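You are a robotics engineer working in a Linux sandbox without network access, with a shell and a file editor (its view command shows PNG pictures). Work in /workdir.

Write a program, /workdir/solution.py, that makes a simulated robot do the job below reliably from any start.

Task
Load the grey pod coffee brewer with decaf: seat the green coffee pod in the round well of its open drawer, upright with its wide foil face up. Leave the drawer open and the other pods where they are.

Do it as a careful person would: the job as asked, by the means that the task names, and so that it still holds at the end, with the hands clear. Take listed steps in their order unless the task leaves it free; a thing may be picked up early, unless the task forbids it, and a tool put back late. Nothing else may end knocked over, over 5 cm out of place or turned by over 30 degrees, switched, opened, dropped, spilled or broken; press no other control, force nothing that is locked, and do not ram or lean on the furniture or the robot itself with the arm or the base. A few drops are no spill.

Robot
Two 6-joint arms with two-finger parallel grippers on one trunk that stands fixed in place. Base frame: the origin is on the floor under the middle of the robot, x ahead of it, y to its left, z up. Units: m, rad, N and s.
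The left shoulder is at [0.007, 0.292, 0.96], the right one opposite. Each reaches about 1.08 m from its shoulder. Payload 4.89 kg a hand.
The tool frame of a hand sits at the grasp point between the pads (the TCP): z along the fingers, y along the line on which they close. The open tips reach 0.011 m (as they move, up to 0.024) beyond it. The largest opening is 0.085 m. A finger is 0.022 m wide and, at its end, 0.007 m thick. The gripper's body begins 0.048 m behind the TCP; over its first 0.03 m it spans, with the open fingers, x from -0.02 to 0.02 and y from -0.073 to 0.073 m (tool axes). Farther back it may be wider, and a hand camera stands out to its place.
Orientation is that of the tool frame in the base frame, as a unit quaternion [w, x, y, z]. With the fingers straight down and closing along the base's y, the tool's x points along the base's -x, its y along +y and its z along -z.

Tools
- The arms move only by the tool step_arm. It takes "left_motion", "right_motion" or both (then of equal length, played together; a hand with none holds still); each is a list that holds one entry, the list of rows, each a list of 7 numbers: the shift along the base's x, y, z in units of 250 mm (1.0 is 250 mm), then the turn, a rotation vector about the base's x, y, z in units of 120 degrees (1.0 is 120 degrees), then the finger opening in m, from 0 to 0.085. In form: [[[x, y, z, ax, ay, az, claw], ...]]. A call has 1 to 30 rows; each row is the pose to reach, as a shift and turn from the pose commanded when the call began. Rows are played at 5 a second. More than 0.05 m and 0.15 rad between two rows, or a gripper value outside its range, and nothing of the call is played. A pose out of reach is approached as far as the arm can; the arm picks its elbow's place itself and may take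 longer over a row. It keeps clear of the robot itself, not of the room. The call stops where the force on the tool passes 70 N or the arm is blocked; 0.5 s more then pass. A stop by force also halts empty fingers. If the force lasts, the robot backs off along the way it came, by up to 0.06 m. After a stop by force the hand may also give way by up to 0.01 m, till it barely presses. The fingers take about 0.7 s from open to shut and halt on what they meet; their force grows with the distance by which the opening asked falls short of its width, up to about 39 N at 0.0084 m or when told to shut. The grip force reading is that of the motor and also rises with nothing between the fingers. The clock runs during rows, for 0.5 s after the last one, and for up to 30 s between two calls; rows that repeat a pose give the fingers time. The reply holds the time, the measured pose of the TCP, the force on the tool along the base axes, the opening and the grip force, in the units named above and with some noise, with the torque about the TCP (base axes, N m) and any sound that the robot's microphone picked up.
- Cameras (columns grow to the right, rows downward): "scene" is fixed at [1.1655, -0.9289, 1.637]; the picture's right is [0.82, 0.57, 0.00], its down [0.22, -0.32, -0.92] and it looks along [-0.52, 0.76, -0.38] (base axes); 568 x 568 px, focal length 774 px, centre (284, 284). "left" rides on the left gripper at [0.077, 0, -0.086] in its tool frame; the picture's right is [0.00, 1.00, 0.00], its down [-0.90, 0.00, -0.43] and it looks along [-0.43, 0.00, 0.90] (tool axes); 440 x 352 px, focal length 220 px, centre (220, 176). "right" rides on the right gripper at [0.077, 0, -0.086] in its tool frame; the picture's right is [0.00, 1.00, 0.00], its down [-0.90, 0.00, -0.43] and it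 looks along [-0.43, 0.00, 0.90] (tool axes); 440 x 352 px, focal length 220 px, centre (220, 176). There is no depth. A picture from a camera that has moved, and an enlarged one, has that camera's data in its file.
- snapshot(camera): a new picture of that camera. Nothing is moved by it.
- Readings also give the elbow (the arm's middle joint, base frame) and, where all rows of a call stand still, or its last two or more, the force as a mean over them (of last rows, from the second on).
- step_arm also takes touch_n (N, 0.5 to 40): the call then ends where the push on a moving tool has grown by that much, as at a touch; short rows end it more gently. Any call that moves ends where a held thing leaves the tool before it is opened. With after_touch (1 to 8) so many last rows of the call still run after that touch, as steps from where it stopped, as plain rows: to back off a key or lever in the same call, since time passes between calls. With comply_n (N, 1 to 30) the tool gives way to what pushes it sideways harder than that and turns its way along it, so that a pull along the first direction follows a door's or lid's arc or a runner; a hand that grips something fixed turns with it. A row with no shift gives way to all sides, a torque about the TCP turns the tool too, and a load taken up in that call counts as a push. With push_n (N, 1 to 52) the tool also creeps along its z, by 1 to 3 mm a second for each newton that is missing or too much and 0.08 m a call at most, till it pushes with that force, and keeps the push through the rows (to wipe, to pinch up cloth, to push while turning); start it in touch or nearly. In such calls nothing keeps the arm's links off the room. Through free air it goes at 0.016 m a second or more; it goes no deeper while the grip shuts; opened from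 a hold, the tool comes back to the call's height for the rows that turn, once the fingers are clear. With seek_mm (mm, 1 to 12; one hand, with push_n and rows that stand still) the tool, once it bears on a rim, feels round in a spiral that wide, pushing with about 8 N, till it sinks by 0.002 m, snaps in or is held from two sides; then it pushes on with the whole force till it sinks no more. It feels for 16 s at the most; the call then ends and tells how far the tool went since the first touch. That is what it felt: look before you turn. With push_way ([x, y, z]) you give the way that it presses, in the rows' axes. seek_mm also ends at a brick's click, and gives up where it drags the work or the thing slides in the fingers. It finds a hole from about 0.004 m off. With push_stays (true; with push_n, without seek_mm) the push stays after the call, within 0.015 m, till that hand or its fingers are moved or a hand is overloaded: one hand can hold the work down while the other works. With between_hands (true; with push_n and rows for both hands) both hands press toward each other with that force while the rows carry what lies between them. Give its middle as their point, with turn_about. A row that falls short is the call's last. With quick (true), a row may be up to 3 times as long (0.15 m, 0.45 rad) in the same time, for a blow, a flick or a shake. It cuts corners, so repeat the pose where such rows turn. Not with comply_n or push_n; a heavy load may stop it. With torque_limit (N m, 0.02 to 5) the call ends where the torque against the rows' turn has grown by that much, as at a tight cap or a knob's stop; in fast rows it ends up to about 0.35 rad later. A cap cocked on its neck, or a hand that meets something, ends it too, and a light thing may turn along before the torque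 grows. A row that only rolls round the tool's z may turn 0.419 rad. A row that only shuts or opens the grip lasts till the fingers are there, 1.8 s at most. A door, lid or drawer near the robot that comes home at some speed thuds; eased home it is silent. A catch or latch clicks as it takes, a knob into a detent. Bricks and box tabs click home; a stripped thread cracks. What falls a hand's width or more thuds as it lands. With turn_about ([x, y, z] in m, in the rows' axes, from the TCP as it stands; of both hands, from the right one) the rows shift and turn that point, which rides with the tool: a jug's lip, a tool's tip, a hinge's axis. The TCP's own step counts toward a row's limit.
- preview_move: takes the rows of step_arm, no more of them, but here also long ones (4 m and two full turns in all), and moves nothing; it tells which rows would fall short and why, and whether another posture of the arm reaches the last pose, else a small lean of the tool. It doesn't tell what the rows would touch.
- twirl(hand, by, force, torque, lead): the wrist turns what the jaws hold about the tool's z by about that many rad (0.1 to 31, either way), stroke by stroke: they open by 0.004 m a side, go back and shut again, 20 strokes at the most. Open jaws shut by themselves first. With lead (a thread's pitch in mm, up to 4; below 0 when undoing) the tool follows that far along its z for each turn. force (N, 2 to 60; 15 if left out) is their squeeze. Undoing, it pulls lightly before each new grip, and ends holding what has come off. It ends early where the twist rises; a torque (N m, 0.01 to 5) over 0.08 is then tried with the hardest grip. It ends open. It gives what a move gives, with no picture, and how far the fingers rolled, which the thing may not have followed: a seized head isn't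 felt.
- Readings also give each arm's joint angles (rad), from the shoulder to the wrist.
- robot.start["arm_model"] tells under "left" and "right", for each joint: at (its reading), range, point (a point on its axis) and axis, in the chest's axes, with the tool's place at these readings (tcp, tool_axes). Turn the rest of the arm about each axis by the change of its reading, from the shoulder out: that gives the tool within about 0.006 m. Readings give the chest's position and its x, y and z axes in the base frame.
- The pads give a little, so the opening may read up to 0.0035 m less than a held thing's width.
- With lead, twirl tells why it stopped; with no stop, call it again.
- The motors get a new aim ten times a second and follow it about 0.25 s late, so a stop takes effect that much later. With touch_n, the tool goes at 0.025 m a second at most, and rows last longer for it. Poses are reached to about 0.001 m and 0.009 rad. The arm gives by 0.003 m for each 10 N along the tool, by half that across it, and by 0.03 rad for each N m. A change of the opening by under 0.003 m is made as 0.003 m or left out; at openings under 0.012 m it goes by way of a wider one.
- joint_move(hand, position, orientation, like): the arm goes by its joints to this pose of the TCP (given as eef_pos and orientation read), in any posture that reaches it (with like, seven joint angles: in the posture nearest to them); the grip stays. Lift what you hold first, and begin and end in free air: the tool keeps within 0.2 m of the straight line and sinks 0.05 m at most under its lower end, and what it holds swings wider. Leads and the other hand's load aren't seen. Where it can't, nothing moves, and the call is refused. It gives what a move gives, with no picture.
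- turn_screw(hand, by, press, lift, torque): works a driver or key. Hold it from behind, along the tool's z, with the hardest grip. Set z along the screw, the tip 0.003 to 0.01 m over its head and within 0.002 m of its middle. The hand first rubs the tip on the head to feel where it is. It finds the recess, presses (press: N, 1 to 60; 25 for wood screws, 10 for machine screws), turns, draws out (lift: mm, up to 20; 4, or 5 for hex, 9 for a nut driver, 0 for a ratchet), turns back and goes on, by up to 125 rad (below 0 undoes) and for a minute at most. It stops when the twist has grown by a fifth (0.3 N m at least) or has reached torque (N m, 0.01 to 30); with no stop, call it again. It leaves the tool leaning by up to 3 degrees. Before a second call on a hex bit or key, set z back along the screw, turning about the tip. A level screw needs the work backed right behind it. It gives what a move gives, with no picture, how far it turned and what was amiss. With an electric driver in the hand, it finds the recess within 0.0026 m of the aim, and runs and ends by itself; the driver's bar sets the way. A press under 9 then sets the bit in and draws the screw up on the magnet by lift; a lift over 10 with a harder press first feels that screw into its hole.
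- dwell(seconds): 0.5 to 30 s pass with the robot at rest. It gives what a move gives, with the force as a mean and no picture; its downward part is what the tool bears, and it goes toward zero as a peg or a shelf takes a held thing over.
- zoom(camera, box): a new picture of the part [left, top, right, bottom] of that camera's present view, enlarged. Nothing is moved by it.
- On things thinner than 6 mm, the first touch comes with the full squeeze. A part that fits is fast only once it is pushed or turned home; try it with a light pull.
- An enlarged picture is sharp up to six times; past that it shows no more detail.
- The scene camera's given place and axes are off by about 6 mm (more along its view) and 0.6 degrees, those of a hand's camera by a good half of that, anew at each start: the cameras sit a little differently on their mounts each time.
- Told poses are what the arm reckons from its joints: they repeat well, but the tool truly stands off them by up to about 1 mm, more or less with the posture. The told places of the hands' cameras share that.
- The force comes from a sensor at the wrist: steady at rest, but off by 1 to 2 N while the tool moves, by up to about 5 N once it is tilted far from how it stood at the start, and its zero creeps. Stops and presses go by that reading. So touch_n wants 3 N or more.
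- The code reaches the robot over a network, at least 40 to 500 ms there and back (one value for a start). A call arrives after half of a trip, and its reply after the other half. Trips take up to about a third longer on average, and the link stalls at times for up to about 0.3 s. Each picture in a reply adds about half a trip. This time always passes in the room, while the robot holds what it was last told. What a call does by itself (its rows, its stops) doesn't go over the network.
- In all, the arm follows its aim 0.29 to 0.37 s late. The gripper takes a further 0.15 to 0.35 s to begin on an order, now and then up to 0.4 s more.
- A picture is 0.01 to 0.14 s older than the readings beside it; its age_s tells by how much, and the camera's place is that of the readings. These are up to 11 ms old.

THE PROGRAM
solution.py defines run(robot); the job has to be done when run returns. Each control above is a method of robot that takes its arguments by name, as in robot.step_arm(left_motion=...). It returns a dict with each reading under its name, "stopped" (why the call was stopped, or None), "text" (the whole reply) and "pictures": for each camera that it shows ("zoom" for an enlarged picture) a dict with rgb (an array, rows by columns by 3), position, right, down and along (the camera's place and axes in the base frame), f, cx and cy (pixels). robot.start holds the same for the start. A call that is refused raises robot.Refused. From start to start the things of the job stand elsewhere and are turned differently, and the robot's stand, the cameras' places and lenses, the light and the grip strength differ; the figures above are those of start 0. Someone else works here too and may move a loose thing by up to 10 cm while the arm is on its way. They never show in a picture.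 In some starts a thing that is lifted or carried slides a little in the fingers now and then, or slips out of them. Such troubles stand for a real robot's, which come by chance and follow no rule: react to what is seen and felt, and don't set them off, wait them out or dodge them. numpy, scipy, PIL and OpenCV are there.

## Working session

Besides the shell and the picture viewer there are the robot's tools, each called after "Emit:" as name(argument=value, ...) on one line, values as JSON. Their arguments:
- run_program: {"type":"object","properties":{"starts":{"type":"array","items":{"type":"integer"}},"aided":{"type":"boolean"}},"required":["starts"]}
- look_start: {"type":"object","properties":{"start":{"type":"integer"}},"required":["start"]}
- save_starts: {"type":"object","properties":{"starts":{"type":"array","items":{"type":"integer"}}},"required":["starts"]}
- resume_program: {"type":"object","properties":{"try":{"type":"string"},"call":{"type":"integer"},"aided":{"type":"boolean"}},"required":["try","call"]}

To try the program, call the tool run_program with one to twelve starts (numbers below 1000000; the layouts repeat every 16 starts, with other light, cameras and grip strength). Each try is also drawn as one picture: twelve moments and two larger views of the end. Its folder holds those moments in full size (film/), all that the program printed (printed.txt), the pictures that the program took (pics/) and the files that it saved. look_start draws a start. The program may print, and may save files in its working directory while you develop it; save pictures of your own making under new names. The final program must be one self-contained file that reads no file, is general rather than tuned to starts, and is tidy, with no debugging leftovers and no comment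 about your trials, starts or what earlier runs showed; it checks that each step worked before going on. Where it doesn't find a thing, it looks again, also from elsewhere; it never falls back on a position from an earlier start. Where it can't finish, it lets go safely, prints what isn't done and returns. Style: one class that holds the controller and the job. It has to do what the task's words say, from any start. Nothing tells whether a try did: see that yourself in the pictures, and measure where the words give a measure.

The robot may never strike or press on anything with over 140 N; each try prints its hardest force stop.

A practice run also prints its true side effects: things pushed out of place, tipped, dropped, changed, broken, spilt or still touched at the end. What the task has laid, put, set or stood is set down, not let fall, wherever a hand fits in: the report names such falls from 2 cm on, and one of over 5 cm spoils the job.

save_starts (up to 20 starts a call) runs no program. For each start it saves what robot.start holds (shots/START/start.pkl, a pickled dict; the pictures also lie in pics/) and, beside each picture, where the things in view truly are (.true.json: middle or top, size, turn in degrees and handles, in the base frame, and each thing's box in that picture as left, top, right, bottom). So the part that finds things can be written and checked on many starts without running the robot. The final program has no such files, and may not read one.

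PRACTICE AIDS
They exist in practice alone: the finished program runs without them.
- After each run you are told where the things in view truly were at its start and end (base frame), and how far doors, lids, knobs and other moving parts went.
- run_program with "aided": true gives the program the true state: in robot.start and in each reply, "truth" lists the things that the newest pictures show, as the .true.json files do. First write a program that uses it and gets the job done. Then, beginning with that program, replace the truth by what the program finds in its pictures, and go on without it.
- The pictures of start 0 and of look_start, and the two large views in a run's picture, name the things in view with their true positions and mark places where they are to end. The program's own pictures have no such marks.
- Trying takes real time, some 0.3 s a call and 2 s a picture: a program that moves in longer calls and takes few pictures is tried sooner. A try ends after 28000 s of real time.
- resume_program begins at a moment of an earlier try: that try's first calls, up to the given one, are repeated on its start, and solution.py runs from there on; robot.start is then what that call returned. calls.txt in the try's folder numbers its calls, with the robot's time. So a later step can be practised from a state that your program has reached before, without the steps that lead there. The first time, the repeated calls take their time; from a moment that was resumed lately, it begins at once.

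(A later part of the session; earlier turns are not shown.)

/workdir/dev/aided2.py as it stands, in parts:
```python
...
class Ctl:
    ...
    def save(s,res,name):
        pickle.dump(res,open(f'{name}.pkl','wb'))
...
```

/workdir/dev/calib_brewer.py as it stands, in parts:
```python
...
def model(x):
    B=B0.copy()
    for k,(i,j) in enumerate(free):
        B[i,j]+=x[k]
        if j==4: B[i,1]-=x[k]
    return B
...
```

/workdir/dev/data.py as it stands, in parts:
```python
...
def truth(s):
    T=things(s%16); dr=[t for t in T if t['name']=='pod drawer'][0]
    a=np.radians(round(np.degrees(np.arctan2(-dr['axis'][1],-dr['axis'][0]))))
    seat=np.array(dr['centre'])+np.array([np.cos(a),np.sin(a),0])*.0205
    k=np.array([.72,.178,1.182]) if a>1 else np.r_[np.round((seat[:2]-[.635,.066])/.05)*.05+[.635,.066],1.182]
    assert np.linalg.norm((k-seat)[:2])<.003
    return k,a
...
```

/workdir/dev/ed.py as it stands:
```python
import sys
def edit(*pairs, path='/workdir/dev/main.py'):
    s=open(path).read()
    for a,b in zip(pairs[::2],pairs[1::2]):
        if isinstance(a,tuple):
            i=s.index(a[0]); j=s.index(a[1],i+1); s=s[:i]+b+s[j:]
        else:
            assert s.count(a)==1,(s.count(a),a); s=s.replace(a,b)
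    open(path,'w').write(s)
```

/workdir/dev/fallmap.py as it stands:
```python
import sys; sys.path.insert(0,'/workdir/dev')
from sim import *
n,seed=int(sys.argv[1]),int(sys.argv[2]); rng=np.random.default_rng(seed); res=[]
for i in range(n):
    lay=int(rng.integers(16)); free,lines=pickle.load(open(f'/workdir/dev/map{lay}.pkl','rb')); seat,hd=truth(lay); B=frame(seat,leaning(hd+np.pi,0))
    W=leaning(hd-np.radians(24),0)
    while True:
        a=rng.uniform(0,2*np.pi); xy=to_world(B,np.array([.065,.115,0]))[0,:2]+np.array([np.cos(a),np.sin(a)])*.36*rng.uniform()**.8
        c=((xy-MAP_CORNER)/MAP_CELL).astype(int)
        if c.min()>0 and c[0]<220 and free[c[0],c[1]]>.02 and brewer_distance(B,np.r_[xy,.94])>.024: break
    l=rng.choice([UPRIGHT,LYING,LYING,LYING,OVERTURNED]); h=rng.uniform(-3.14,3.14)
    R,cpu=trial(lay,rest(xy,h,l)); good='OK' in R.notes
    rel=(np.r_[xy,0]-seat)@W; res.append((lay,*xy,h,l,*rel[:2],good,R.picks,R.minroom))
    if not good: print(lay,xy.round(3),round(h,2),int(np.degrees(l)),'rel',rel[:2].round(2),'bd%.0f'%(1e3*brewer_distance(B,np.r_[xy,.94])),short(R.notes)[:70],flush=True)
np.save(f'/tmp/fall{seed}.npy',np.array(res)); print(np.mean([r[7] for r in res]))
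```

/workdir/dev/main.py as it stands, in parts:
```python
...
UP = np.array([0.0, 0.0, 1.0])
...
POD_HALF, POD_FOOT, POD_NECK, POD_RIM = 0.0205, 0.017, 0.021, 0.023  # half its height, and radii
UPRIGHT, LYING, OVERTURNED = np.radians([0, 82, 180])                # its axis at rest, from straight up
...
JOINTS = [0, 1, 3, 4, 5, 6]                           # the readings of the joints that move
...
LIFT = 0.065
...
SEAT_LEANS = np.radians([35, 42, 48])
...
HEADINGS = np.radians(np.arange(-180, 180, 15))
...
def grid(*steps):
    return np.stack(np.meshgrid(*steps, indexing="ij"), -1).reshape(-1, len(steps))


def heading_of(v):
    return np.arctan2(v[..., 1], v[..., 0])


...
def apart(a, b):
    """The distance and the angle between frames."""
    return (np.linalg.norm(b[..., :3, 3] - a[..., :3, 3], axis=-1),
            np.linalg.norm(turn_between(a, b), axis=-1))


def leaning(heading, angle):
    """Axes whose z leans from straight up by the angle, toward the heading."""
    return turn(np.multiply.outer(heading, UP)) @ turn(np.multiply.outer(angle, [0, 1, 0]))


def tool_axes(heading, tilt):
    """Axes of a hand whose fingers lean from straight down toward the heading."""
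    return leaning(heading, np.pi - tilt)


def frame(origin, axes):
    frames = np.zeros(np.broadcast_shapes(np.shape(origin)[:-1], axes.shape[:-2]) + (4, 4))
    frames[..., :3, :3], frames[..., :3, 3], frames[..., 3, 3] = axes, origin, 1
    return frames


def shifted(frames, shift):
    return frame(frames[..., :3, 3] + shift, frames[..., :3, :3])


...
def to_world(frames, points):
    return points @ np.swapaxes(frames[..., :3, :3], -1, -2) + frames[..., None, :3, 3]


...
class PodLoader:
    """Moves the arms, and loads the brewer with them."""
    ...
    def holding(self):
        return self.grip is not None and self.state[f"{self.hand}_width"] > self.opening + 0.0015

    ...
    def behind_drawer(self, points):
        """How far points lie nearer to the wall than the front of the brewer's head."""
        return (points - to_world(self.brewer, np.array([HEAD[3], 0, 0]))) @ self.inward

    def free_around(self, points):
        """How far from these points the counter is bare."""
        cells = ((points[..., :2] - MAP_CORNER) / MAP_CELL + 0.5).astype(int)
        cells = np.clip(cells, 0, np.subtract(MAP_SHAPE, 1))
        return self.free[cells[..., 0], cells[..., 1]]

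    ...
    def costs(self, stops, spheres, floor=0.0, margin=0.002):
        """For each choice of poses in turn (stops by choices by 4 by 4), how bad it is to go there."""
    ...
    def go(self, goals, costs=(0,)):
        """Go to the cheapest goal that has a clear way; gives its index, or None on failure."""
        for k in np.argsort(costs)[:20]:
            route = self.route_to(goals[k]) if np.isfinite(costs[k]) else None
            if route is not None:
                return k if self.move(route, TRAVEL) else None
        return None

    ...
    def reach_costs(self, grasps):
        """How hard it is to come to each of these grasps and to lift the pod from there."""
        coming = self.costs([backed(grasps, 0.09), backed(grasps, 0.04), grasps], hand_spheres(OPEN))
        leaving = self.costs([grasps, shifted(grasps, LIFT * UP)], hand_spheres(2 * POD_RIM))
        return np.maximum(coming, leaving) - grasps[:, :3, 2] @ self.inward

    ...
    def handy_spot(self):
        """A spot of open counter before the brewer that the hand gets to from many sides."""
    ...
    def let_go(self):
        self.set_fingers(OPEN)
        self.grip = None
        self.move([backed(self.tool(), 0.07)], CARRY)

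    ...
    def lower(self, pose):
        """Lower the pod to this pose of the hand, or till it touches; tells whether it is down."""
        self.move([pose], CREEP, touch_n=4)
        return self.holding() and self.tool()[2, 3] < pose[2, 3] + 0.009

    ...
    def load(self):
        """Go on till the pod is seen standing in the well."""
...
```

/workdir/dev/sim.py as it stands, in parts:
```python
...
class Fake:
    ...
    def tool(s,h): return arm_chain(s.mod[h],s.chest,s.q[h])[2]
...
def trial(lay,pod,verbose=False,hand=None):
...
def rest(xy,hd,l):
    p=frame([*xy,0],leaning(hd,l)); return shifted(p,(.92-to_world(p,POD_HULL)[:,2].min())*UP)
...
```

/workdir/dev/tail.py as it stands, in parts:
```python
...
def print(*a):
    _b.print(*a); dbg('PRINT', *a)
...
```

```bash
cd /workdir; f(){ cut -c1-200 | sed 's/ q \[[^]]*\]//; s/cpu [0-9.]*//; s/z:(hd/(/; s/xz -*[01]...//; s/; the commanded.*//' ; }; n=$(grep -n "went 14" runs/031_start62/log.txt | cut -d: -f1); sed -n "$((n+49)),+22p" runs/031_start62/log.txt | f; ls runs/031_start62/pics | grep png | tr '\n' ' '
```

```text
[178.9 ]   step r 3 [0.324 0.092 1.032] ( 17 pol 135)  w 0.0656 g 0.0 
[178.9 ] find_pod right [0.999 0.032 0.   ] 0.9203772404017375
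[178.9 ] measure_pod [0.344 0.087 0.941]
[178.9 ]   no route [0.349 0.096 1.098] ( -118 pol 170) 
[178.9 ]   no route [0.347 0.097 1.098] ( -103 pol 170) 
[183.4 ]   step r 10 [0.353 0.092 1.099] ( -150 pol 170)  w 0.0656 g 0.2 
[190.2 ]   step r 25 [0.438 0.018 1.22 ] ( 12 pol 135)  w 0.0656 g 0.0 
[195.8 ]   step r 23 [0.284 0.149 1.072] ( -43 pol 140)  w 0.0656 g 0.0 
[195.8 ]   fit_pod 2 [0.347 0.088 0.942] ( 152 pol 179)  0.61 pic 56 TRUE [0.348, 0.088, 0.94] tilt 180
[195.8 ] pick_up
[200.9 ]   step r 4 [0.289 0.119 1.016] ( -28 pol 135)  w 0.0656 g 0.1 
[200.9 ]   fit_pod 1 [0.348 0.088 0.941] ( 43 pol 180)  0.72 pic 57 TRUE [0.348, 0.088, 0.94] tilt 180
[204.4 ]   step r 6 [0.318 0.105 0.983] ( -28 pol 135)  w 0.0656 g 0.1 
[204.4 ]   fit_pod 1 [0.347 0.087 0.941] ( 40 pol 179)  0.63 pic 58 TRUE [0.348, 0.088, 0.94] tilt 180
[207.8 ]   step r 6 [0.346 0.088 0.951] ( -28 pol 135)  w 0.0656 g 0.1 
[207.8 ]   fit_pod 1 [0.348 0.088 0.94 ] ( 117 pol 180)  0.69 pic 59 TRUE [0.348, 0.088, 0.94] tilt 180
[211.1 ]   step r 2 [0.346 0.088 0.951] ( -28 pol 135)  w 0.0412 g 25.3 
[211.1 ]   fit_pod 1 [0.347 0.087 0.94 ] ( 114 pol 180)  0.61 pic 60 TRUE [0.347, 0.087, 0.941] tilt 180
[213.7 ]   step r 5 [0.436 0.088 1.016] ( -28 pol 135)  w 0.0412 g 25.5 
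[213.7 ] seat_pod
[213.7 ]   fit_pod 1 [0.437 0.087 1.006] ( -176 pol 179)  0.62 pic 61 TRUE [0.438, 0.087, 1.006] tilt 180
[213.7 ] seat_pod
[213.7 ]   fit_pod 1 [0.437 0.087 1.006] ( -122 pol 179)  0.62 pic 62 TRUE [0.438, 0.087, 1.006] tilt 180
000_left.png 000_right.png 000_scene.png 002_left.png 005_right.png 006_scene.png 008_right.png 009_scene.png 011_right.png 014_right.png 016_right.png 019_right.png 021_right.png 024_right.png 026_right.png 034_right.png 035_scene.png 036_right.png 037_scene.png 039_right.png 040_scene.png 042_right.png 043_scene.png 045_right.png 048_right.png 051_right.png 053_right.png 056_right.png 058_right.png 061_right.png 069_right.png 070_scene.png 072_right.png 075_right.png 078_right.png 080_right.png 083_right.png 085_right.png 089_right.png 090_scene.png 092_right.png 094_right.png 097_right.png 099_right.png 102_right.png 104_right.png 106_right.png 107_right.png 108_right.png 112_right.png 113_scene.png 115_right.png 117_right.png 121_right.png 124_right.png 127_right.png 128_scene.png 130_right.png 134_right.png 137_right.png 139_right.png 141_right.png 143_right.png 146_right.png 147_right.png 148_right.png 151_right.png 152_scene.png 153_right.png 154_scene.png 156_right.png 157_scene.png 159_right.png 160_scene.png 162_right.png 163_scene.png 165_right.png 166_scene.png 168_right.png 169_scene.png 171_right.png 172_scene.png 174_right.png 175_scene.png 177_left.png 178_scene.png 179_left.png 180_scene.png 182_left.png 183_scene.png 185_left.png 186_scene.png 188_left.png 189_scene.png 191_left.png 192_scene.png 194_left.png 195_scene.png 197_left.png 198_scene.png 200_left.png 201_scene.png 
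```

```bash
cd /workdir; f(){ cut -c1-200 | sed 's/ q \[[^]]*\]//; s/cpu [0-9.]*//; s/z:(hd/(/; s/xz -*[01]...//; s/; the commanded.*//' ; }; n=$(grep -n "went 14" runs/031_start62/log.txt | cut -d: -f1); sed -n "$((n+72)),+7p" runs/031_start62/log.txt | f; python3 - <<'E'
from PIL import Image
d='/workdir/runs/031_start62/pics/'
W=Image.new('RGB',(440*3,352))
for i,n in enumerate(['121_right','124_right','151_right']): W.paste(Image.open(d+n+'.png').convert('RGB'),(440*i,0))
W.save('/tmp/m.png')
E
```

```text
[213.7 ] put_aside
[213.7 ]   fit_pod 1 [0.437 0.087 1.006] ( -166 pol 179)  0.62 pic 63 TRUE [0.438, 0.087, 1.006] tilt 180
[220.0 ]   step r 16 [0.489 0.033 1.009] ( 119 pol 137)  w 0.0336 g 0.0 stopped in row 15 (right hand): the held thing left the tool
[220.0 ] PRINT The pod slipped out of the fingers.
[221.9 ] find_pod right [0.999 0.032 0.   ] 0.921560792962253
[227.5 ]   step r 12 [0.362 0.102 1.188] ( -28 pol 155)  w 0.0664 g 0.2 
[230.1 ]   step r 2 [0.373 0.055 1.188] ( -28 pol 155)  w 0.0664 g 0.0 
[234.4 ]   step r 10 [ 0.54  -0.199  1.188] ( -28 pol 155)  w 0.0664 g 0.1 
```

View /tmp/m.png

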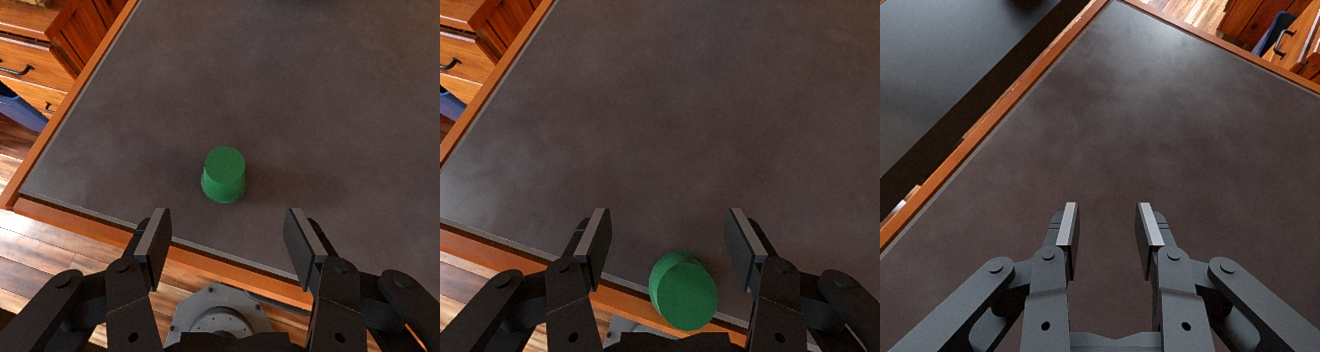

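```bash
cd /workdir; python3 - <<'E'
import sys; sys.path.insert(0,'dev')
from ed import edit
edit('''        """A spot of open counter before the brewer that the hand gets to from many sides."""
        spots = to_world(self.brewer, grid(np.arange(0.1, 0.4, 0.03), np.arange(-0.2, 0.3, 0.03), [0]))
''','''        """A spot of open counter, far from the front edge, that the hand gets to from many sides."""
        spots = to_world(self.brewer, grid(np.arange(0.1, 0.4, 0.03), np.arange(-0.2, 0.3, 0.03), [0]))
''',
'''        return spots[(effort + 2 * np.linalg.norm(spots - self.tool()[:3, 3], axis=1)).argmin()]
''','''        way = np.linalg.norm(spots - self.tool()[:3, 3], axis=1)
        return spots[(effort + 2 * way - INW * spots @ self.inward).argmin()]
''','ROUNDS = 40\n','ROUNDS = 40\nINW = 0\n',
'''        crowding = np.maximum(radii + 0.02 - self.free_around(points), 0) * (height - radii < 0.05)
''','''        low = height - radii < np.where(behind > -0.05, 0.2, 0.05)  # tall things stand at the back
        crowding = np.maximum(radii + 0.02 - self.free_around(points), 0) * low
''','''        elbow, (low, high) = angles[..., 2], np.array(model["range"])[JOINTS].T
''','''        elbow, (least, most) = angles[..., 2], np.array(model["range"])[JOINTS].T
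''','''((angles > low + 0.05) & (angles < high - 0.05))''','''((angles > least + 0.05) & (angles < most - 0.05))''')
E
cat > /tmp/hs.py <<'E'
import sys; sys.path.insert(0,'/workdir/dev')
from sim import *
for lay in (0,1,2,5,7,9,11,14):
    R=Fake(lay,np.eye(4)); s=PodLoader(R); s.free,lines=pickle.load(open(f'/workdir/dev/map{lay}.pkl','rb')); s.brewer=R.brewer; s.counter=.92
    seat,hd=truth(lay); s.inward=leaning(hd-np.radians(24),0)[:,0]; W=leaning(hd-np.radians(24),0)
    R.st['left_eef_pos']=np.array([.28,.38,1.37]); R.st['right_eef_pos']=np.r_[seat[:2]-.2*s.inward[:2],1.0]; s.state=R.st
    out=[]
    for M.INW in (0,5,10,20):
        p=s.handy_spot(); out.append(f'{((p-seat)@W)[:2].round(2)} r{s.free_around(p):.2f}')
    print(lay,*out)
E
python3 /tmp/hs.py
```

```text
0 [-0.18  0.01] r0.17 [-0.11  0.01] r0.13 [-0.1  -0.02] r0.12 [-0.01 -0.21] r0.12
1 [-0.19 -0.03] r0.15 [-0.19 -0.03] r0.15 [-0.03 -0.19] r0.16 [-0.03 -0.19] r0.16
2 [-0.2 -0.1] r0.16 [-0.2 -0.1] r0.16 [-0.03 -0.19] r0.15 [-0.03 -0.19] r0.15
5 [-0.2 -0.1] r0.15 [-0.2 -0.1] r0.15 [-0.03 -0.19] r0.16 [-0.03 -0.19] r0.16
7 [-0.19 -0.03] r0.15 [-0.19 -0.03] r0.15 [-0.03 -0.19] r0.15 [-0.03 -0.19] r0.15
9 [-0.19 -0.03] r0.16 [-0.19 -0.03] r0.16 [-0.04 -0.16] r0.15 [-0.03 -0.19] r0.15
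11 [-0.19 -0.03] r0.17 [-0.19 -0.03] r0.17 [-0.03 -0.19] r0.16 [-0.03 -0.19] r0.16
14 [-0.19 -0.03] r0.15 [-0.19 -0.03] r0.15 [-0.03 -0.19] r0.16 [-0.03 -0.19] r0.16
```

```bash
cd /workdir; python3 - <<'E'
import sys; sys.path.insert(0,'dev')
from ed import edit
edit('''        way = np.linalg.norm(spots - self.tool()[:3, 3], axis=1)
        return spots[(effort + 2 * way - INW * spots @ self.inward).argmin()]
''','''        exposure = np.maximum(-0.13 - self.behind_drawer(spots), 0)
        return spots[(effort + 25 * exposure + 2 * np.linalg.norm(spots - self.tool()[:3, 3], axis=1)).argmin()]
''','INW = 0\n','')
E
sed -i 's/for M.INW in (0,5,10,20)/for M.INW in (0,)/; s/for lay in (0,1,2,5,7,9,11,14)/for lay in range(16)/' /tmp/hs.py; python3 /tmp/hs.py | tr '\n' ';'
export OMP_NUM_THREADS=1 OPENBLAS_NUM_THREADS=1; rm /tmp/fall*.npy; time (timeout 540 python3 dev/fallmap.py 56 5 > /tmp/f1.txt 2>&1 & timeout 540 python3 dev/sim.py fall 50 6 > /tmp/f2.txt 2>&1; wait); cat /tmp/f1.txt /tmp/f2.txt; python3 -c "
import numpy as np,glob
A=np.concatenate([np.load(f) for f in glob.glob('/tmp/fall*.npy')]); print(len(A), np.bincount(A[:,8].astype(int)), A[:,9].min())"
```

```text
0 [-0.1  -0.02] r0.12;1 [-0.09 -0.05] r0.11;2 [-0.08 -0.08] r0.11;3 [-0.09 -0.05] r0.11;4 [-0.09 -0.05] r0.11;5 [-0.09 -0.05] r0.11;6 [-0.08 -0.08] r0.11;7 [-0.08 -0.08] r0.11;8 [-0.1  -0.02] r0.11;9 [-0.08 -0.08] r0.11;10 [-0.09 -0.05] r0.11;11 [-0.09 -0.05] r0.12;12 [-0.09 -0.05] r0.11;13 [-0.09 -0.05] r0.12;14 [-0.09 -0.05] r0.11;15 [-0.09 -0.05] r0.11;3 [ 0.767 -0.157] -0.04 82 rel [ 0.08 -0.27] bd227 put82*40 The green pod is not s
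12 [0.545 0.207] 0.04 82 rel [-0.14  0.14] bd163 put82*40 The green pod is not s
10 [ 0.83  -0.153] -1.63 82 rel [ 0.19 -0.22] bd132 nr The hand found no way  nr The hand found no way  nr The hand found 
15 [ 0.584 -0.012] 1.21 82 rel [-0.05 -0.18] bd170 put82*40 The green pod is not s
7 [0.318 0.252] -2.37 180 t851 room1 elb2.3 pan-0.5 nr put82*40 The green pod is not s
9 [ 0.578 -0.025] -1.84 180 t99 room1 elb2.1 pan-0.5 put82 ch nr put0 nr OK
0 [0.907 0.23 ] -2.77 180 t42 room19 elb1.8 pan-0.5 ch The hand found no way *40 The green pod is not s
9 [ 0.806 -0.181] -0.05 82 t861 room2 elb2.1 pan-0.5 put82*40 The green pod is not s
12 [ 0.864 -0.052] 1.78 82 t111 room1 elb2.3 pan-0.5 nr*3 put82 put0 OK
14 [0.729 0.197] 1.71 82 t91 room1 elb2.3 pan-0.5 put82 put0 nr OK
12 [ 0.748 -0.138] -1.56 82 t97 room1 elb2.3 pan-0.5 nr put82 put0 OK
real	9m0.015s
user	17m19.805s
sys	0m31.603s
Traceback (most recent call last):
  File "<string>", line 3, in <module>
    A=np.concatenate([np.load(f) for f in glob.glob('/tmp/fall*.npy')]); print(len(A), np.bincount(A[:,8].astype(int)), A[:,9].min())
ValueError: need at least one array to concatenate
```

```bash
cd /workdir; cat > /tmp/one.py <<'E'
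import sys,warnings; sys.path.insert(0,'/workdir/dev'); warnings.simplefilter('ignore')
from sim import *
M.ROUNDS=int(sys.argv[6]) if len(sys.argv)>6 else 4
pl=PodLoader.placings
def placings(s,grip,spot,ledge,h,t,rest):
    p,c=pl(s,grip,spot,ledge,h,t,rest)
    if spot[2]<1: print('      placings',spot.round(2),int(np.degrees(rest)),np.isfinite(c).sum(),c.min().round(1))
    return p,c
PodLoader.placings=placings
a=list(map(float,sys.argv[1:6])); R,c=trial(int(a[0]),rest(a[1:3],a[3],np.radians(a[4])),True); print(R.notes)
E
python3 /tmp/one.py 15 0.584 -0.012 1.21 82 3 | sed -n 4,60p
```

```text
    r 12 [ 0.574 -0.013  1.097] [ 3. 10.] [0.5 0.3 1.4 1.9 1.6 0.4]  66
    r 6 [ 0.497 -0.017  1.071] [ 3. 40.] [0.7 0.1 2.  2.7 2.  0.5]  66
    r 10 [ 0.566 -0.06   1.008] [69. 48.] [ 0.1  0.2  2.1  2.8  0.9 -0.9]  66
    r 6 [ 0.578 -0.029  0.978] [69. 48.] [ 0.2  0.3  2.1  2.9  0.9 -0.8]  39
    r 6 [0.589 0.002 0.947] [69. 48.] [ 0.2  0.4  2.   3.   0.9 -0.8]  9
    r 2 [0.589 0.002 0.947] [69. 48.] [ 0.2  0.4  2.   3.   0.9 -0.8] HELD 6
    r 3 [0.589 0.002 1.012] [69. 48.] [ 0.2  0.3  2.   2.8  0.9 -0.8] HELD 6
      placings [0.6  0.01 0.92] 0 0 inf
      placings [0.6  0.01 0.92] 82 83 0.0
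    r 2 [0.6   0.021 1.008] [75. 48.] [ 0.3  0.4  1.9  2.7  0.9 -0.9] HELD 6
    r 9 [0.6   0.021 0.943] [75. 48.] [ 0.3  0.5  1.9  2.9  0.9 -0.9] HELD 2
    r 2 [0.6   0.021 0.943] [75. 48.] [ 0.3  0.5  1.9  2.9  0.9 -0.9]  2
    r 3 [ 0.587 -0.029  0.99 ] [75. 48.] [ 0.2  0.3  2.   2.7  0.8 -1. ]  2
    r 8 [ 5.900e-01 -1.000e-03  1.097e+00] [48. 10.] [ 0.4  0.3  1.4  1.8  1.5 -0.4]  2
    r 6 [ 0.523 -0.041  1.071] [33. 40.] [ 0.4  0.   2.1  2.8  1.5 -0.1]  2
    r 8 [ 0.583 -0.043  1.008] [75. 48.] [ 0.1  0.2  2.   2.6  0.8 -1. ]  2
    r 6 [ 0.592 -0.011  0.978] [75. 48.] [ 0.2  0.3  2.   2.8  0.8 -0.9]  2
    r 6 [0.6   0.021 0.947] [75. 48.] [ 0.3  0.5  1.9  2.9  0.9 -0.9]  2
    r 2 [0.6   0.021 0.947] [75. 48.] [ 0.3  0.5  1.9  2.9  0.9 -0.9] HELD 2
    r 3 [0.6   0.021 1.012] [75. 48.] [ 0.3  0.3  1.9  2.7  0.9 -0.9] HELD 2
      placings [0.6  0.01 0.92] 0 0 inf
      placings [0.6  0.01 0.92] 82 83 0.0
    r 2 [0.6   0.021 1.008] [75. 48.] [ 0.3  0.4  1.9  2.7  0.9 -0.9] HELD 2
    r 9 [0.6   0.021 0.943] [75. 48.] [ 0.3  0.5  1.9  2.9  0.9 -0.9] HELD 2
    r 2 [0.6   0.021 0.943] [75. 48.] [ 0.3  0.5  1.9  2.9  0.9 -0.9]  2
    r 3 [ 0.587 -0.029  0.99 ] [75. 48.] [ 0.2  0.3  2.   2.7  0.8 -1. ]  2
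    r 8 [ 5.900e-01 -1.000e-03  1.097e+00] [48. 10.] [ 0.4  0.3  1.4  1.8  1.5 -0.4]  2
    r 6 [ 0.523 -0.041  1.071] [33. 40.] [ 0.4  0.   2.1  2.8  1.5 -0.1]  2
    r 8 [ 0.583 -0.043  1.008] [75. 48.] [ 0.1  0.2  2.   2.6  0.8 -1. ]  2
    r 6 [ 0.592 -0.011  0.978] [75. 48.] [ 0.2  0.3  2.   2.8  0.8 -0.9]  2
    r 6 [0.6   0.021 0.947] [75. 48.] [ 0.3  0.5  1.9  2.9  0.9 -0.9]  2
    r 2 [0.6   0.021 0.947] [75. 48.] [ 0.3  0.5  1.9  2.9  0.9 -0.9] HELD 2
    r 3 [0.6   0.021 1.012] [75. 48.] [ 0.3  0.3  1.9  2.7  0.9 -0.9] HELD 2
      placings [0.6  0.01 0.92] 0 0 inf
      placings [0.6  0.01 0.92] 82 83 0.0
    r 2 [0.6   0.021 1.008] [75. 48.] [ 0.3  0.4  1.9  2.7  0.9 -0.9] HELD 2
    r 9 [0.6   0.021 0.943] [75. 48.] [ 0.3  0.5  1.9  2.9  0.9 -0.9] HELD 2
    r 2 [0.6   0.021 0.943] [75. 48.] [ 0.3  0.5  1.9  2.9  0.9 -0.9]  2
    r 3 [ 0.587 -0.029  0.99 ] [75. 48.] [ 0.2  0.3  2.   2.7  0.8 -1. ]  2
    r 18 [ 0.28  -0.38   1.372] [-113.   nan] [-0.5 -0.5  1.3  0.8  1.6 -0.5]  2
['put82', 'put82', 'put82', 'The green pod is not seated: it did not get into the well.']
```

```bash
cd /workdir; python3 - <<'E'
import sys; sys.path.insert(0,'dev')
from ed import edit
edit(('    def handy_spot(self):','    # Finding'),'''    def exposure(self, spots):
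        """How far spots lie out toward the counter's front edge, over which a pod might roll."""
        return np.maximum(-0.13 - self.behind_drawer(spots), 0)

    def handy_spots(self):
        """Spots of open counter that the hand gets to from many sides: a sheltered and a near one."""
        spots = to_world(self.brewer, grid(np.arange(0.1, 0.4, 0.03), np.arange(-0.2, 0.3, 0.03), [0]))
        spots[:, 2] = self.counter
        room = np.minimum(self.free_around(spots), 0.14)
        spots = spots[room > room.max() - 0.02]
        hands = frame(spots[:, None] + 2 * POD_HALF * UP, tool_axes(HEADINGS[::3], SEAT_LEANS[1]))
        effort = np.minimum(self.reach_costs(hands.reshape(-1, 4, 4)), 3).reshape(len(spots), -1).mean(1)
        way = np.linalg.norm(spots - self.tool()[:3, 3], axis=1)
        return [spots[cost.argmin()] for cost in (effort + 25 * self.exposure(spots), effort + 2 * way)]

    def aside_poses(self, spot, rest):
        """Poses of the hand that leave the pod on a spot, ready for a better hold, and their costs."""
        tilts = np.radians(np.arange(-64, 65, 4))
        poses, cost = self.placings(self.grip, spot, self.counter, HEADINGS, tilts, rest)
        if rest == LYING:
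            from_foil = tool_axes(heading_of(-(poses @ self.grip)[:, :3, 2]), SEAT_LEANS[0])
            cost += np.minimum(self.reach_costs(frame(spot + 2 * POD_HALF * UP, from_foil)), 6)
        return poses, cost + 0.3 * apart(self.tool(), poses)[1] + 12 * self.exposure(spot)

''',
('        spot, tilts = self.handy_spot()','            if not self.holding():\n                return\n\n    def load'),
'''        spots = self.handy_spots()
        for rest in (UPRIGHT, LYING, OVERTURNED):
            poses, cost = map(np.concatenate, zip(*(self.aside_poses(spot, rest) for spot in spots)))
            k = self.go(shifted(poses, LIFT * UP), cost)
            if k is not None and self.lower(poses[k]):
                self.pod = self.tool() @ self.grip
                self.failed += [] if rest == UPRIGHT else [poses[k]]  # so as not to go round in circles
                return self.let_go()
''')
E
sed -i 's/p=s.handy_spot(); out.append(\(.*\))$/out+=[\1 for p in s.handy_spots()]/' /tmp/hs.py; python3 /tmp/hs.py | tr '\n' ';'
sed -i 's/if not good: print/if not good or R.picks>{UPRIGHT:1,LYING:3,OVERTURNED:3}[l]: print/; s/^    if not good/    np.save(f"\/tmp\/fall{seed}.npy",np.array(res))\n    if not good/' dev/fallmap.py
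export OMP_NUM_THREADS=1 OPENBLAS_NUM_THREADS=1; time (timeout 540 python3 dev/fallmap.py 56 5 > /tmp/f1.txt 2>&1 & timeout 540 python3 dev/sim.py fall 50 6 > /tmp/f2.txt 2>&1; wait); cat /tmp/f1.txt /tmp/f2.txt; python3 -c "
import numpy as np,glob
A=np.concatenate([np.load(f) for f in glob.glob('/tmp/fall*.npy')]); print(len(A), np.bincount(A[:,8].astype(int)), A[:,9].min())"
```

```text
0 [-0.1  -0.02] r0.12 [-0.18  0.01] r0.17;1 [-0.06 -0.1 ] r0.13 [-0.19 -0.03] r0.15;2 [-0.09 -0.35] r0.14 [-0.2 -0.1] r0.16;3 [-0.06 -0.1 ] r0.12 [-0.2 -0.1] r0.14;4 [-0.06 -0.1 ] r0.12 [-0.2 -0.1] r0.15;5 [-0.09 -0.35] r0.14 [-0.2 -0.1] r0.15;6 [-0.06 -0.1 ] r0.12 [-0.19 -0.03] r0.15;7 [-0.06 -0.1 ] r0.12 [-0.19 -0.03] r0.15;8 [-0.11  0.01] r0.12 [-0.18  0.01] r0.17;9 [-0.06 -0.1 ] r0.12 [-0.19 -0.03] r0.16;10 [-0.06 -0.1 ] r0.12 [-0.19 -0.03] r0.15;11 [-0.09 -0.35] r0.14 [-0.19 -0.03] r0.17;12 [-0.06 -0.1 ] r0.13 [-0.19 -0.03] r0.15;13 [-0.09 -0.35] r0.14 [-0.19 -0.03] r0.15;14 [-0.06 -0.1 ] r0.12 [-0.19 -0.03] r0.15;15 [-0.09 -0.35] r0.14 [-0.2 -0.1] r0.16;10 [ 0.83  -0.153] -1.63 82 rel [ 0.19 -0.22] bd132 nr The hand found no way  nr The hand found no way  nr The hand found 
11 [ 0.917 -0.159] -0.12 0 rel [ 0.28 -0.27] bd195 ch*2 The green pod is not s
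13 [ 0.907 -0.033] 2.86 0 rel [ 0.27 -0.15] bd74 ch*2 The green pod is not s
0.9464285714285714
0 [0.907 0.23 ] -2.77 180 t42 room19 elb1.8 pan-0.5 ch The hand found no way *40 The green pod is not s
9 [ 0.806 -0.181] -0.05 82 t99 room1 elb2.3 pan-0.5 put82 put0 OK
12 [ 0.864 -0.052] 1.78 82 t116 room1 elb2.3 pan-0.5 nr*8 put82 put0 OK
14 [0.729 0.197] 1.71 82 t93 room1 elb2.1 pan-0.5 put82 put0 nr OK
12 [ 0.748 -0.138] -1.56 82 t98 room1 elb2.3 pan-0.5 put82 put0 OK
10 [0.52  0.047] -0.25 82 t98 room1 elb2.3 pan-0.5 put82 put0 OK
9 [ 0.493 -0.007] 0.71 82 t98 room1 elb2.3 pan-0.5 put82 put0 OK
49 / 50 t,cpu,held [73.3  7.7 24.5]
56 [ 3 10 22 21] 0.000999896312538915
real	7m37.419s
user	13m38.023s
sys	0m21.259s
```

```bash
cd /workdir && awk 'length>110' dev/main.py | head; wc -l dev/main.py; sed -n 1,330p dev/main.py
```

```text
1006 dev/main.py
"""Seat the green coffee pod, foil up, in the open drawer of the brewer.

The brewer and the pod are found by fitting their outlines to the pictures. The
pod is taken by its rim with the hand leaning back, so that the wrist keeps
clear of what hangs over the brewer, and is lowered into the well till it
touches. A pod that has fallen over is stood up on the counter and taken again.
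Poses are 4 x 4 frames in the base frame; lengths are in metres.
"""
from functools import partial

import cv2
import numpy as np
from scipy import ndimage
from scipy.optimize import least_squares
from scipy.spatial.transform import Rotation

UP = np.array([0.0, 0.0, 1.0])
SIDES = {"left": 1, "right": -1}
OTHER = {"left": "right", "right": "left"}

# The brewer as rounded boxes (low corner, high corner, radius). Its origin is
# the middle of the well's floor, and x points the way that the drawer opens.
BREWER = np.array([
    [48, -35, -3.5, 56, 35, 48, 2.5],         # front plate of the drawer
    [-31, -33, -3, 48, 33, 23.5, 1],          # tray of the drawer
    [-304, -60, -18, -37.5, 60, 62.5, 4],     # head
    [-147, -60, -262, -25, 60, -225, 12],     # drip tray
    [-327, -59.5, -262, -143, 59.5, 0, 21],   # column
    [56, -26, 15, 82, 26, 27, 5],             # handle
    [-262, 60, -262, -158, 172, -50, 10],     # water tank
]) / 1000
PLATE, TRAY, HEAD = BREWER[:3]
EDGE_SPACING = (0.006, 0.012, 0.016, 0.018, 0.03)  # for the parts that have clear edges

# The pod's origin is its middle, and z points to the foil.
POD_HALF, POD_FOOT, POD_NECK, POD_RIM = 0.0205, 0.017, 0.021, 0.023  # half its height, and radii
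UPRIGHT, LYING, OVERTURNED = np.radians([0, 82, 180])                # its axis at rest, from straight up

# The hand, in the tool's axes, and the arm.
CAMERA = np.array([0.077, 0.0, -0.086])
SIGHT = np.array([-np.sin(0.24), 0.0, np.cos(0.24)])  # a line of sight that clears the fingers
FINGER_CORNER = np.array([0.011, 0.0, 0.022])         # the lowest point of a hand that leans back
JOINTS = [0, 1, 3, 4, 5, 6]                           # the readings of the joints that move
SHOULDER_REACH = 0.168                                # farther ahead, its housing may meet the counter

OPEN, SQUEEZE = 0.066, 0.0065               # the opening, and how far under the pod's width to close
DEEP, SHALLOW = -0.003, 0.007               # from the TCP to the held rim, along the fingers
TRAVEL, CARRY, CREEP = 0.035, 0.025, 0.008  # per row
LIFT = 0.065
ROUNDS = 40
SEAT_LEANS = np.radians([35, 42, 48])
APPROACHES = np.array([[0.15, 0, 0.06], [0.065, 0.115, 0.06], [0.065, -0.115, 0.06]])  # to the well
HEADINGS = np.radians(np.arange(-180, 180, 15))
CIRCLE = np.array([[np.cos(a), np.sin(a)] for a in np.linspace(0, 2 * np.pi, 48, endpoint=False)])
MAP_CORNER, MAP_CELL, MAP_SHAPE = np.array([0.1, -0.9]), 0.005, (220, 360)


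# Geometry

def unit(v):
    return v / np.linalg.norm(v, axis=-1, keepdims=True)


def grid(*steps):
    return np.stack(np.meshgrid(*steps, indexing="ij"), -1).reshape(-1, len(steps))


def heading_of(v):
    return np.arctan2(v[..., 1], v[..., 0])


def turn(vectors):
    vectors = np.asarray(vectors, float)
    return Rotation.from_rotvec(vectors.reshape(-1, 3)).as_matrix().reshape(*vectors.shape, 3)


def turn_between(a, b):
    """The rotation vectors that take the axes of the frames a to those of b."""
    change = b[..., :3, :3] @ np.swapaxes(a[..., :3, :3], -1, -2)
    return Rotation.from_matrix(change.reshape(-1, 3, 3)).as_rotvec().reshape(change.shape[:-1])


def apart(a, b):
    """The distance and the angle between frames."""
    return (np.linalg.norm(b[..., :3, 3] - a[..., :3, 3], axis=-1),
            np.linalg.norm(turn_between(a, b), axis=-1))


def leaning(heading, angle):
    """Axes whose z leans from straight up by the angle, toward the heading."""
    return turn(np.multiply.outer(heading, UP)) @ turn(np.multiply.outer(angle, [0, 1, 0]))


def tool_axes(heading, tilt):
    """Axes of a hand whose fingers lean from straight down toward the heading."""
    return leaning(heading, np.pi - tilt)


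def frame(origin, axes):
    frames = np.zeros(np.broadcast_shapes(np.shape(origin)[:-1], axes.shape[:-2]) + (4, 4))
    frames[..., :3, :3], frames[..., :3, 3], frames[..., 3, 3] = axes, origin, 1
    return frames


def shifted(frames, shift):
    return frame(frames[..., :3, 3] + shift, frames[..., :3, :3])


def backed(frames, distance):
    return shifted(frames, -distance * frames[..., :3, 2])


def to_world(frames, points):
    return points @ np.swapaxes(frames[..., :3, :3], -1, -2) + frames[..., None, :3, 3]


def to_local(pose, points):
    return (points - pose[:3, 3]) @ pose[:3, :3]


def between(a, b, count, long_way=False):
    """So many even steps from the frames a to the frames b, the last of them b."""
    spin = turn_between(a, b)
    if long_way:
        spin = spin - 2 * np.pi * unit(spin + 1e-9 * UP)
    shares = np.arange(1, count + 1) / count
    return frame(a[..., :3, 3] + np.multiply.outer(shares, b[..., :3, 3] - a[..., :3, 3]),
                 turn(np.multiply.outer(shares, spin)) @ a[..., :3, :3])


def ring(radius, height):
    return np.c_[radius * CIRCLE, np.full(len(CIRCLE), height)]


# Pictures

def make_view(picture, mount):
    axes = np.array([picture["right"], picture["down"], picture["along"]], float).T
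    smooth = cv2.GaussianBlur(picture["rgb"].astype(np.float32), (0, 0), 0.9)
    return dict(rgb=smooth, log=np.log(smooth + 25), axes=axes, f=picture["f"],
                eye=picture["position"] + axes @ mount,
                middle=np.array([picture["cx"], picture["cy"]]) - 0.5,
                size=np.array(smooth.shape[1::-1]))


def depth(view, points):
    return np.maximum((points - view["eye"]) @ view["axes"][:, 2], 1e-3)


def project(view, points):
    across = (points - view["eye"]) @ view["axes"][:, :2]
    return view["middle"] + view["f"] * across / depth(view, points)[..., None]


def in_frame(view, pixels):
    return ((pixels > 3) & (pixels < view["size"] - 3)).all(-1)


def sample(image, pixels):
    """The image's values at pixels that come as rows by columns by 2."""
    return cv2.remap(image, pixels.astype(np.float32), None, cv2.INTER_LINEAR,
                     borderMode=cv2.BORDER_REPLICATE)


def mount_error(view, tool, opening):
    """How far a hand's camera sits off its told place, from the light sides of the pads."""
    x, y0, y1, z0, z1 = 0.011, 0.0012, 0.0067, -0.0265, 0.0085
    rim = [(y, z, way, 0) for z in np.linspace(z0 + 0.002, z1 - 0.004, 8)
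           for y, way in ((y0, 1), (y1, -1))]
    rim += [(y, z, 0, way) for y in np.linspace(y0 + 0.0015, y1 - 0.0015, 4)
            for z, way in ((z0, 1), (z1, -1))]
    points = np.array([[x, s * (opening / 2 + y), z] for y, z, _, _ in rim for s in (-1, 1)])
    inward = np.array([[0, s * dy, dz] for _, _, dy, dz in rim for s in (-1, 1)])
    grey, best = view["log"].mean(2), np.zeros(3)
    for step, count, gap in ((0.001, 13, 0.0009), (0.0002, 7, 0.0005)):
        tries = best + step * grid(*[np.arange(-count, count + 1)] * 3)
        tools = shifted(tool, -tries @ view["axes"].T)
        inner, outer = (sample(grey, project(view, to_world(tools, points + g * inward)))
                        for g in (gap, -gap))
        score = np.tanh((inner - outer) / 0.5).mean(1)
        best = tries[score.argmax()]
    return best if score.max() > 0.3 else np.zeros(3)


def find_edges(view, pixels, normals, span, reach):
    """How far along each normal the likeliest colour edge lies, and how strong it is."""
    steps = np.arange(-np.ceil(reach.max()) - 2, np.ceil(reach.max()) + 3)
    lines = pixels[:, None] + normals[:, None] * steps[:, None]
    profile = sum(sample(view["log"], lines + k * span[:, None]) for k in np.linspace(-1, 1, 5)) / 5
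    slope = np.linalg.norm(profile[:, 2:] - profile[:, :-2], axis=2) / 2
    before, here, after, steps = slope[:, :-2], slope[:, 1:-1], slope[:, 2:], steps[2:-2]
    strength = here * ((here >= after) & (here > before))
    offset = steps + 0.5 * (before - after) / np.minimum(before - 2 * here + after, -1e-9)
    likely = np.sqrt(strength) * np.exp(-(steps / reach[:, None]) ** 2)
    best = np.arange(len(pixels)), likely.argmax(1)
    return np.where(strength[best] > 0, offset[best], 0), strength[best]


def match_outline(view, outline, pose, reach):
    """Per point of an outline: how it moves with the pose, its gap to an edge, trust and noise."""
    eye = to_local(pose, view["eye"])
    points, tangents = outline(eye, pose)
    seen = in_frame(view, project(view, to_world(pose, points)))
    if not seen.any():
        return np.zeros((0, 9))
    points, tangents = points[seen], tangents[seen]
    normals = unit(np.cross(tangents, eye - points))
    pixels = project(view, to_world(pose, points))
    span = project(view, to_world(pose, points + tangents)) - pixels
    across = normals @ pose[:3, :3].T @ view["axes"][:, :2]
    scale = view["f"] / depth(view, to_world(pose, points)) / np.linalg.norm(across, axis=1)
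    offset, strength = find_edges(view, pixels, unit(across), span, np.minimum(reach * scale + 1, 30))
    return np.c_[normals, np.cross(points, normals), offset / scale,
                 np.clip((strength - 0.008) / 0.03, 0, 1), np.maximum(reach / 3, 0.7 / scale)]


def fit_outline(views, outline, pose, doubt, reaches):
    """Move a model till its outline lies on the edges in the views.

    The doubt tells how far it may shift along and turn about its own axes.
    Gives the share of the outline that was found, and the new pose.
    """
    moved, prior = np.zeros(6), np.asarray(doubt) ** -2.0
    for reach in reaches:
        matches = np.concatenate([match_outline(view, outline, pose, reach) for view in views])
        if len(matches) < 30:
            return 0.0, pose
        rows, (gaps, trust, noise), step = matches[:, :6], matches[:, 6:].T, np.zeros(6)
        for _ in range(6):
            found = trust / (1 + ((gaps - rows @ step) / noise) ** 2)
            weighted = rows.T * found / (2 * noise) ** 2
            step = np.linalg.solve(weighted @ rows + np.diag(prior), weighted @ gaps - prior * moved)
        pose, moved = pose @ frame(step[:3], turn(step[3:])), moved + step
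    return found.mean(), pose


def best_first(fits):
    return sorted(fits, key=lambda fit: -fit[0])


# The brewer and the counter

def brewer_edges():
    """Points along the brewer's edges: the part, the point, its tangent and its outward sides."""
    found = []
    for part, (box, spacing) in enumerate(zip(BREWER, EDGE_SPACING)):
        middle, half = (box[:3] + box[3:6]) / 2, (box[3:6] - box[:3]) / 2 - box[6]
        for k, along in enumerate(np.eye(3)):
            count = int(2 * half[k] / spacing + 0.3)
            for t, a, b in grid(np.arange(count) + 0.5, [-1, 1], [-1, 1]):
                sides = np.roll([0, a, b], k)
                point = middle + half * (sides + along * (2 * t / count - 1))
                found.append([part, *point, *along, *sides])
    found = np.array(found)
    return found[:, 0].astype(int), found[:, 1:4], found[:, 4:7], found[:, 7:]


BREWER_EDGES = brewer_edges()


def parts_hiding(eye, points, margin):
    """For each part of the brewer, grown by a margin, which points it hides; all in its own axes."""
    sight = eye - points + 1e-9
    a, b = (BREWER[:, None, :3] - margin - points) / sight, (BREWER[:, None, 3:6] + margin - points) / sight
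    return np.maximum(np.minimum(a, b).max(-1), 0) < np.minimum(np.maximum(a, b).min(-1), 1)


def brewer_outline(eye, _):
    """Points and short tangents on the contours of the brewer's parts, as seen from the eye."""
    part, core, along, sides = BREWER_EDGES
    normals = unit(np.cross(along, eye - core))
    normals *= np.sign((normals * sides).sum(1, keepdims=True))
    contour = (normals * sides).min(1) > -1e-9
    part, points, along = part[contour], (core + BREWER[part, 6:] * normals)[contour], along[contour]
    hidden = parts_hiding(eye, points, -0.3 * BREWER[:, None, 6:])
    hidden[part, np.arange(len(part))] = False
    return points[~hidden.any(0)], 0.003 * along[~hidden.any(0)]


def brewer_distance(brewer, points):
    local = to_local(brewer, points)[..., None, :]
    past = np.maximum(BREWER[:, :3] - local, local - BREWER[:, 3:6]) + BREWER[:, 6:]
    return (np.linalg.norm(np.maximum(past, 0), axis=-1) - BREWER[:, 6]).min(-1)


def light_spots(views):
    """The places within reach that look lightest and greyest in all of the views."""
    steps = np.arange(0.35, 1.05, 0.01), np.arange(-0.7, 0.7, 0.01), np.arange(0.95, 1.45, 0.01)
    points, score = grid(*steps).reshape(*map(len, steps), 3), 0
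    for view in views:
        pale = 2 * view["log"].min(2) - view["log"].max(2)
        pale = cv2.GaussianBlur(pale, (0, 0), 7) - 0.5 * cv2.GaussianBlur(pale, (0, 0), 25)
        pixels = project(view, points.reshape(-1, len(steps[2]), 3))
        score = score + np.where(in_frame(view, pixels), sample(pale, pixels), -np.inf)
    score = score.reshape(points.shape[:3])
    peaks = (score == ndimage.maximum_filter(score, 5)) & np.isfinite(score)
    return points[peaks][np.argsort(-score[peaks])[:10]]


def find_brewer(views):
    """Try each light spot as the drawer's front plate; gives the best fit."""
    fits = [(0.0, frame(spot, leaning(heading_of(-spot) + angle, 0))
             @ frame(-(PLATE[:3] + PLATE[3:6]) / 2, np.eye(3)))
            for spot in light_spots(views) for angle in np.radians(np.arange(-84, 85, 14))]
    doubt = [0.015] * 3 + [1e-5, 1e-5, 0.15]
    stages = (20, (0.015, 0.012)), (5, (0.012, 0.008, 0.008, 0.005)), (1, (0.005, 0.003, 0.003))
    for keep, reaches in stages:
        fits = [fit_outline(views, brewer_outline, pose, doubt, reaches) for _, pose in fits]
        fits = best_first(fits)[:keep]
    return fits[0] if fits else (0.0, None)


def map_counter(views, height, middle):
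    """Each cell's distance from all that isn't bare counter, and the heading of the room's lines.

    The counter's colour is taken from around the given middle. The green pod counts as bare.
    """
    cells = grid(*map(np.arange, MAP_SHAPE)).reshape(*MAP_SHAPE, 2) * MAP_CELL + MAP_CORNER
    near = np.linalg.norm(cells - middle[:2], axis=2) < 0.2
    bare, lines = np.zeros(MAP_SHAPE, bool), 0j
    for view in views:
        pixels = project(view, np.dstack([cells, np.full(MAP_SHAPE, height)]))
        seen = in_frame(view, pixels) & (pixels[..., 1] < 0.57 * view["size"][1])  # not the fingers
        if not (seen & near).any():
            continue
        rgb = sample(view["rgb"], pixels)
        colour, ground = np.log(rgb + 25), np.log(cv2.medianBlur(rgb.astype(np.uint8), 35) + 25.0)
        drift, mark = ground - np.median(colour[seen & near], axis=0), colour - ground
        counter = (abs(drift.mean(2)) < 0.6) & (drift.std(2) < 0.12)
        plain = (abs(mark.mean(2)) < 0.16) & (mark.std(2) < 0.035)
```

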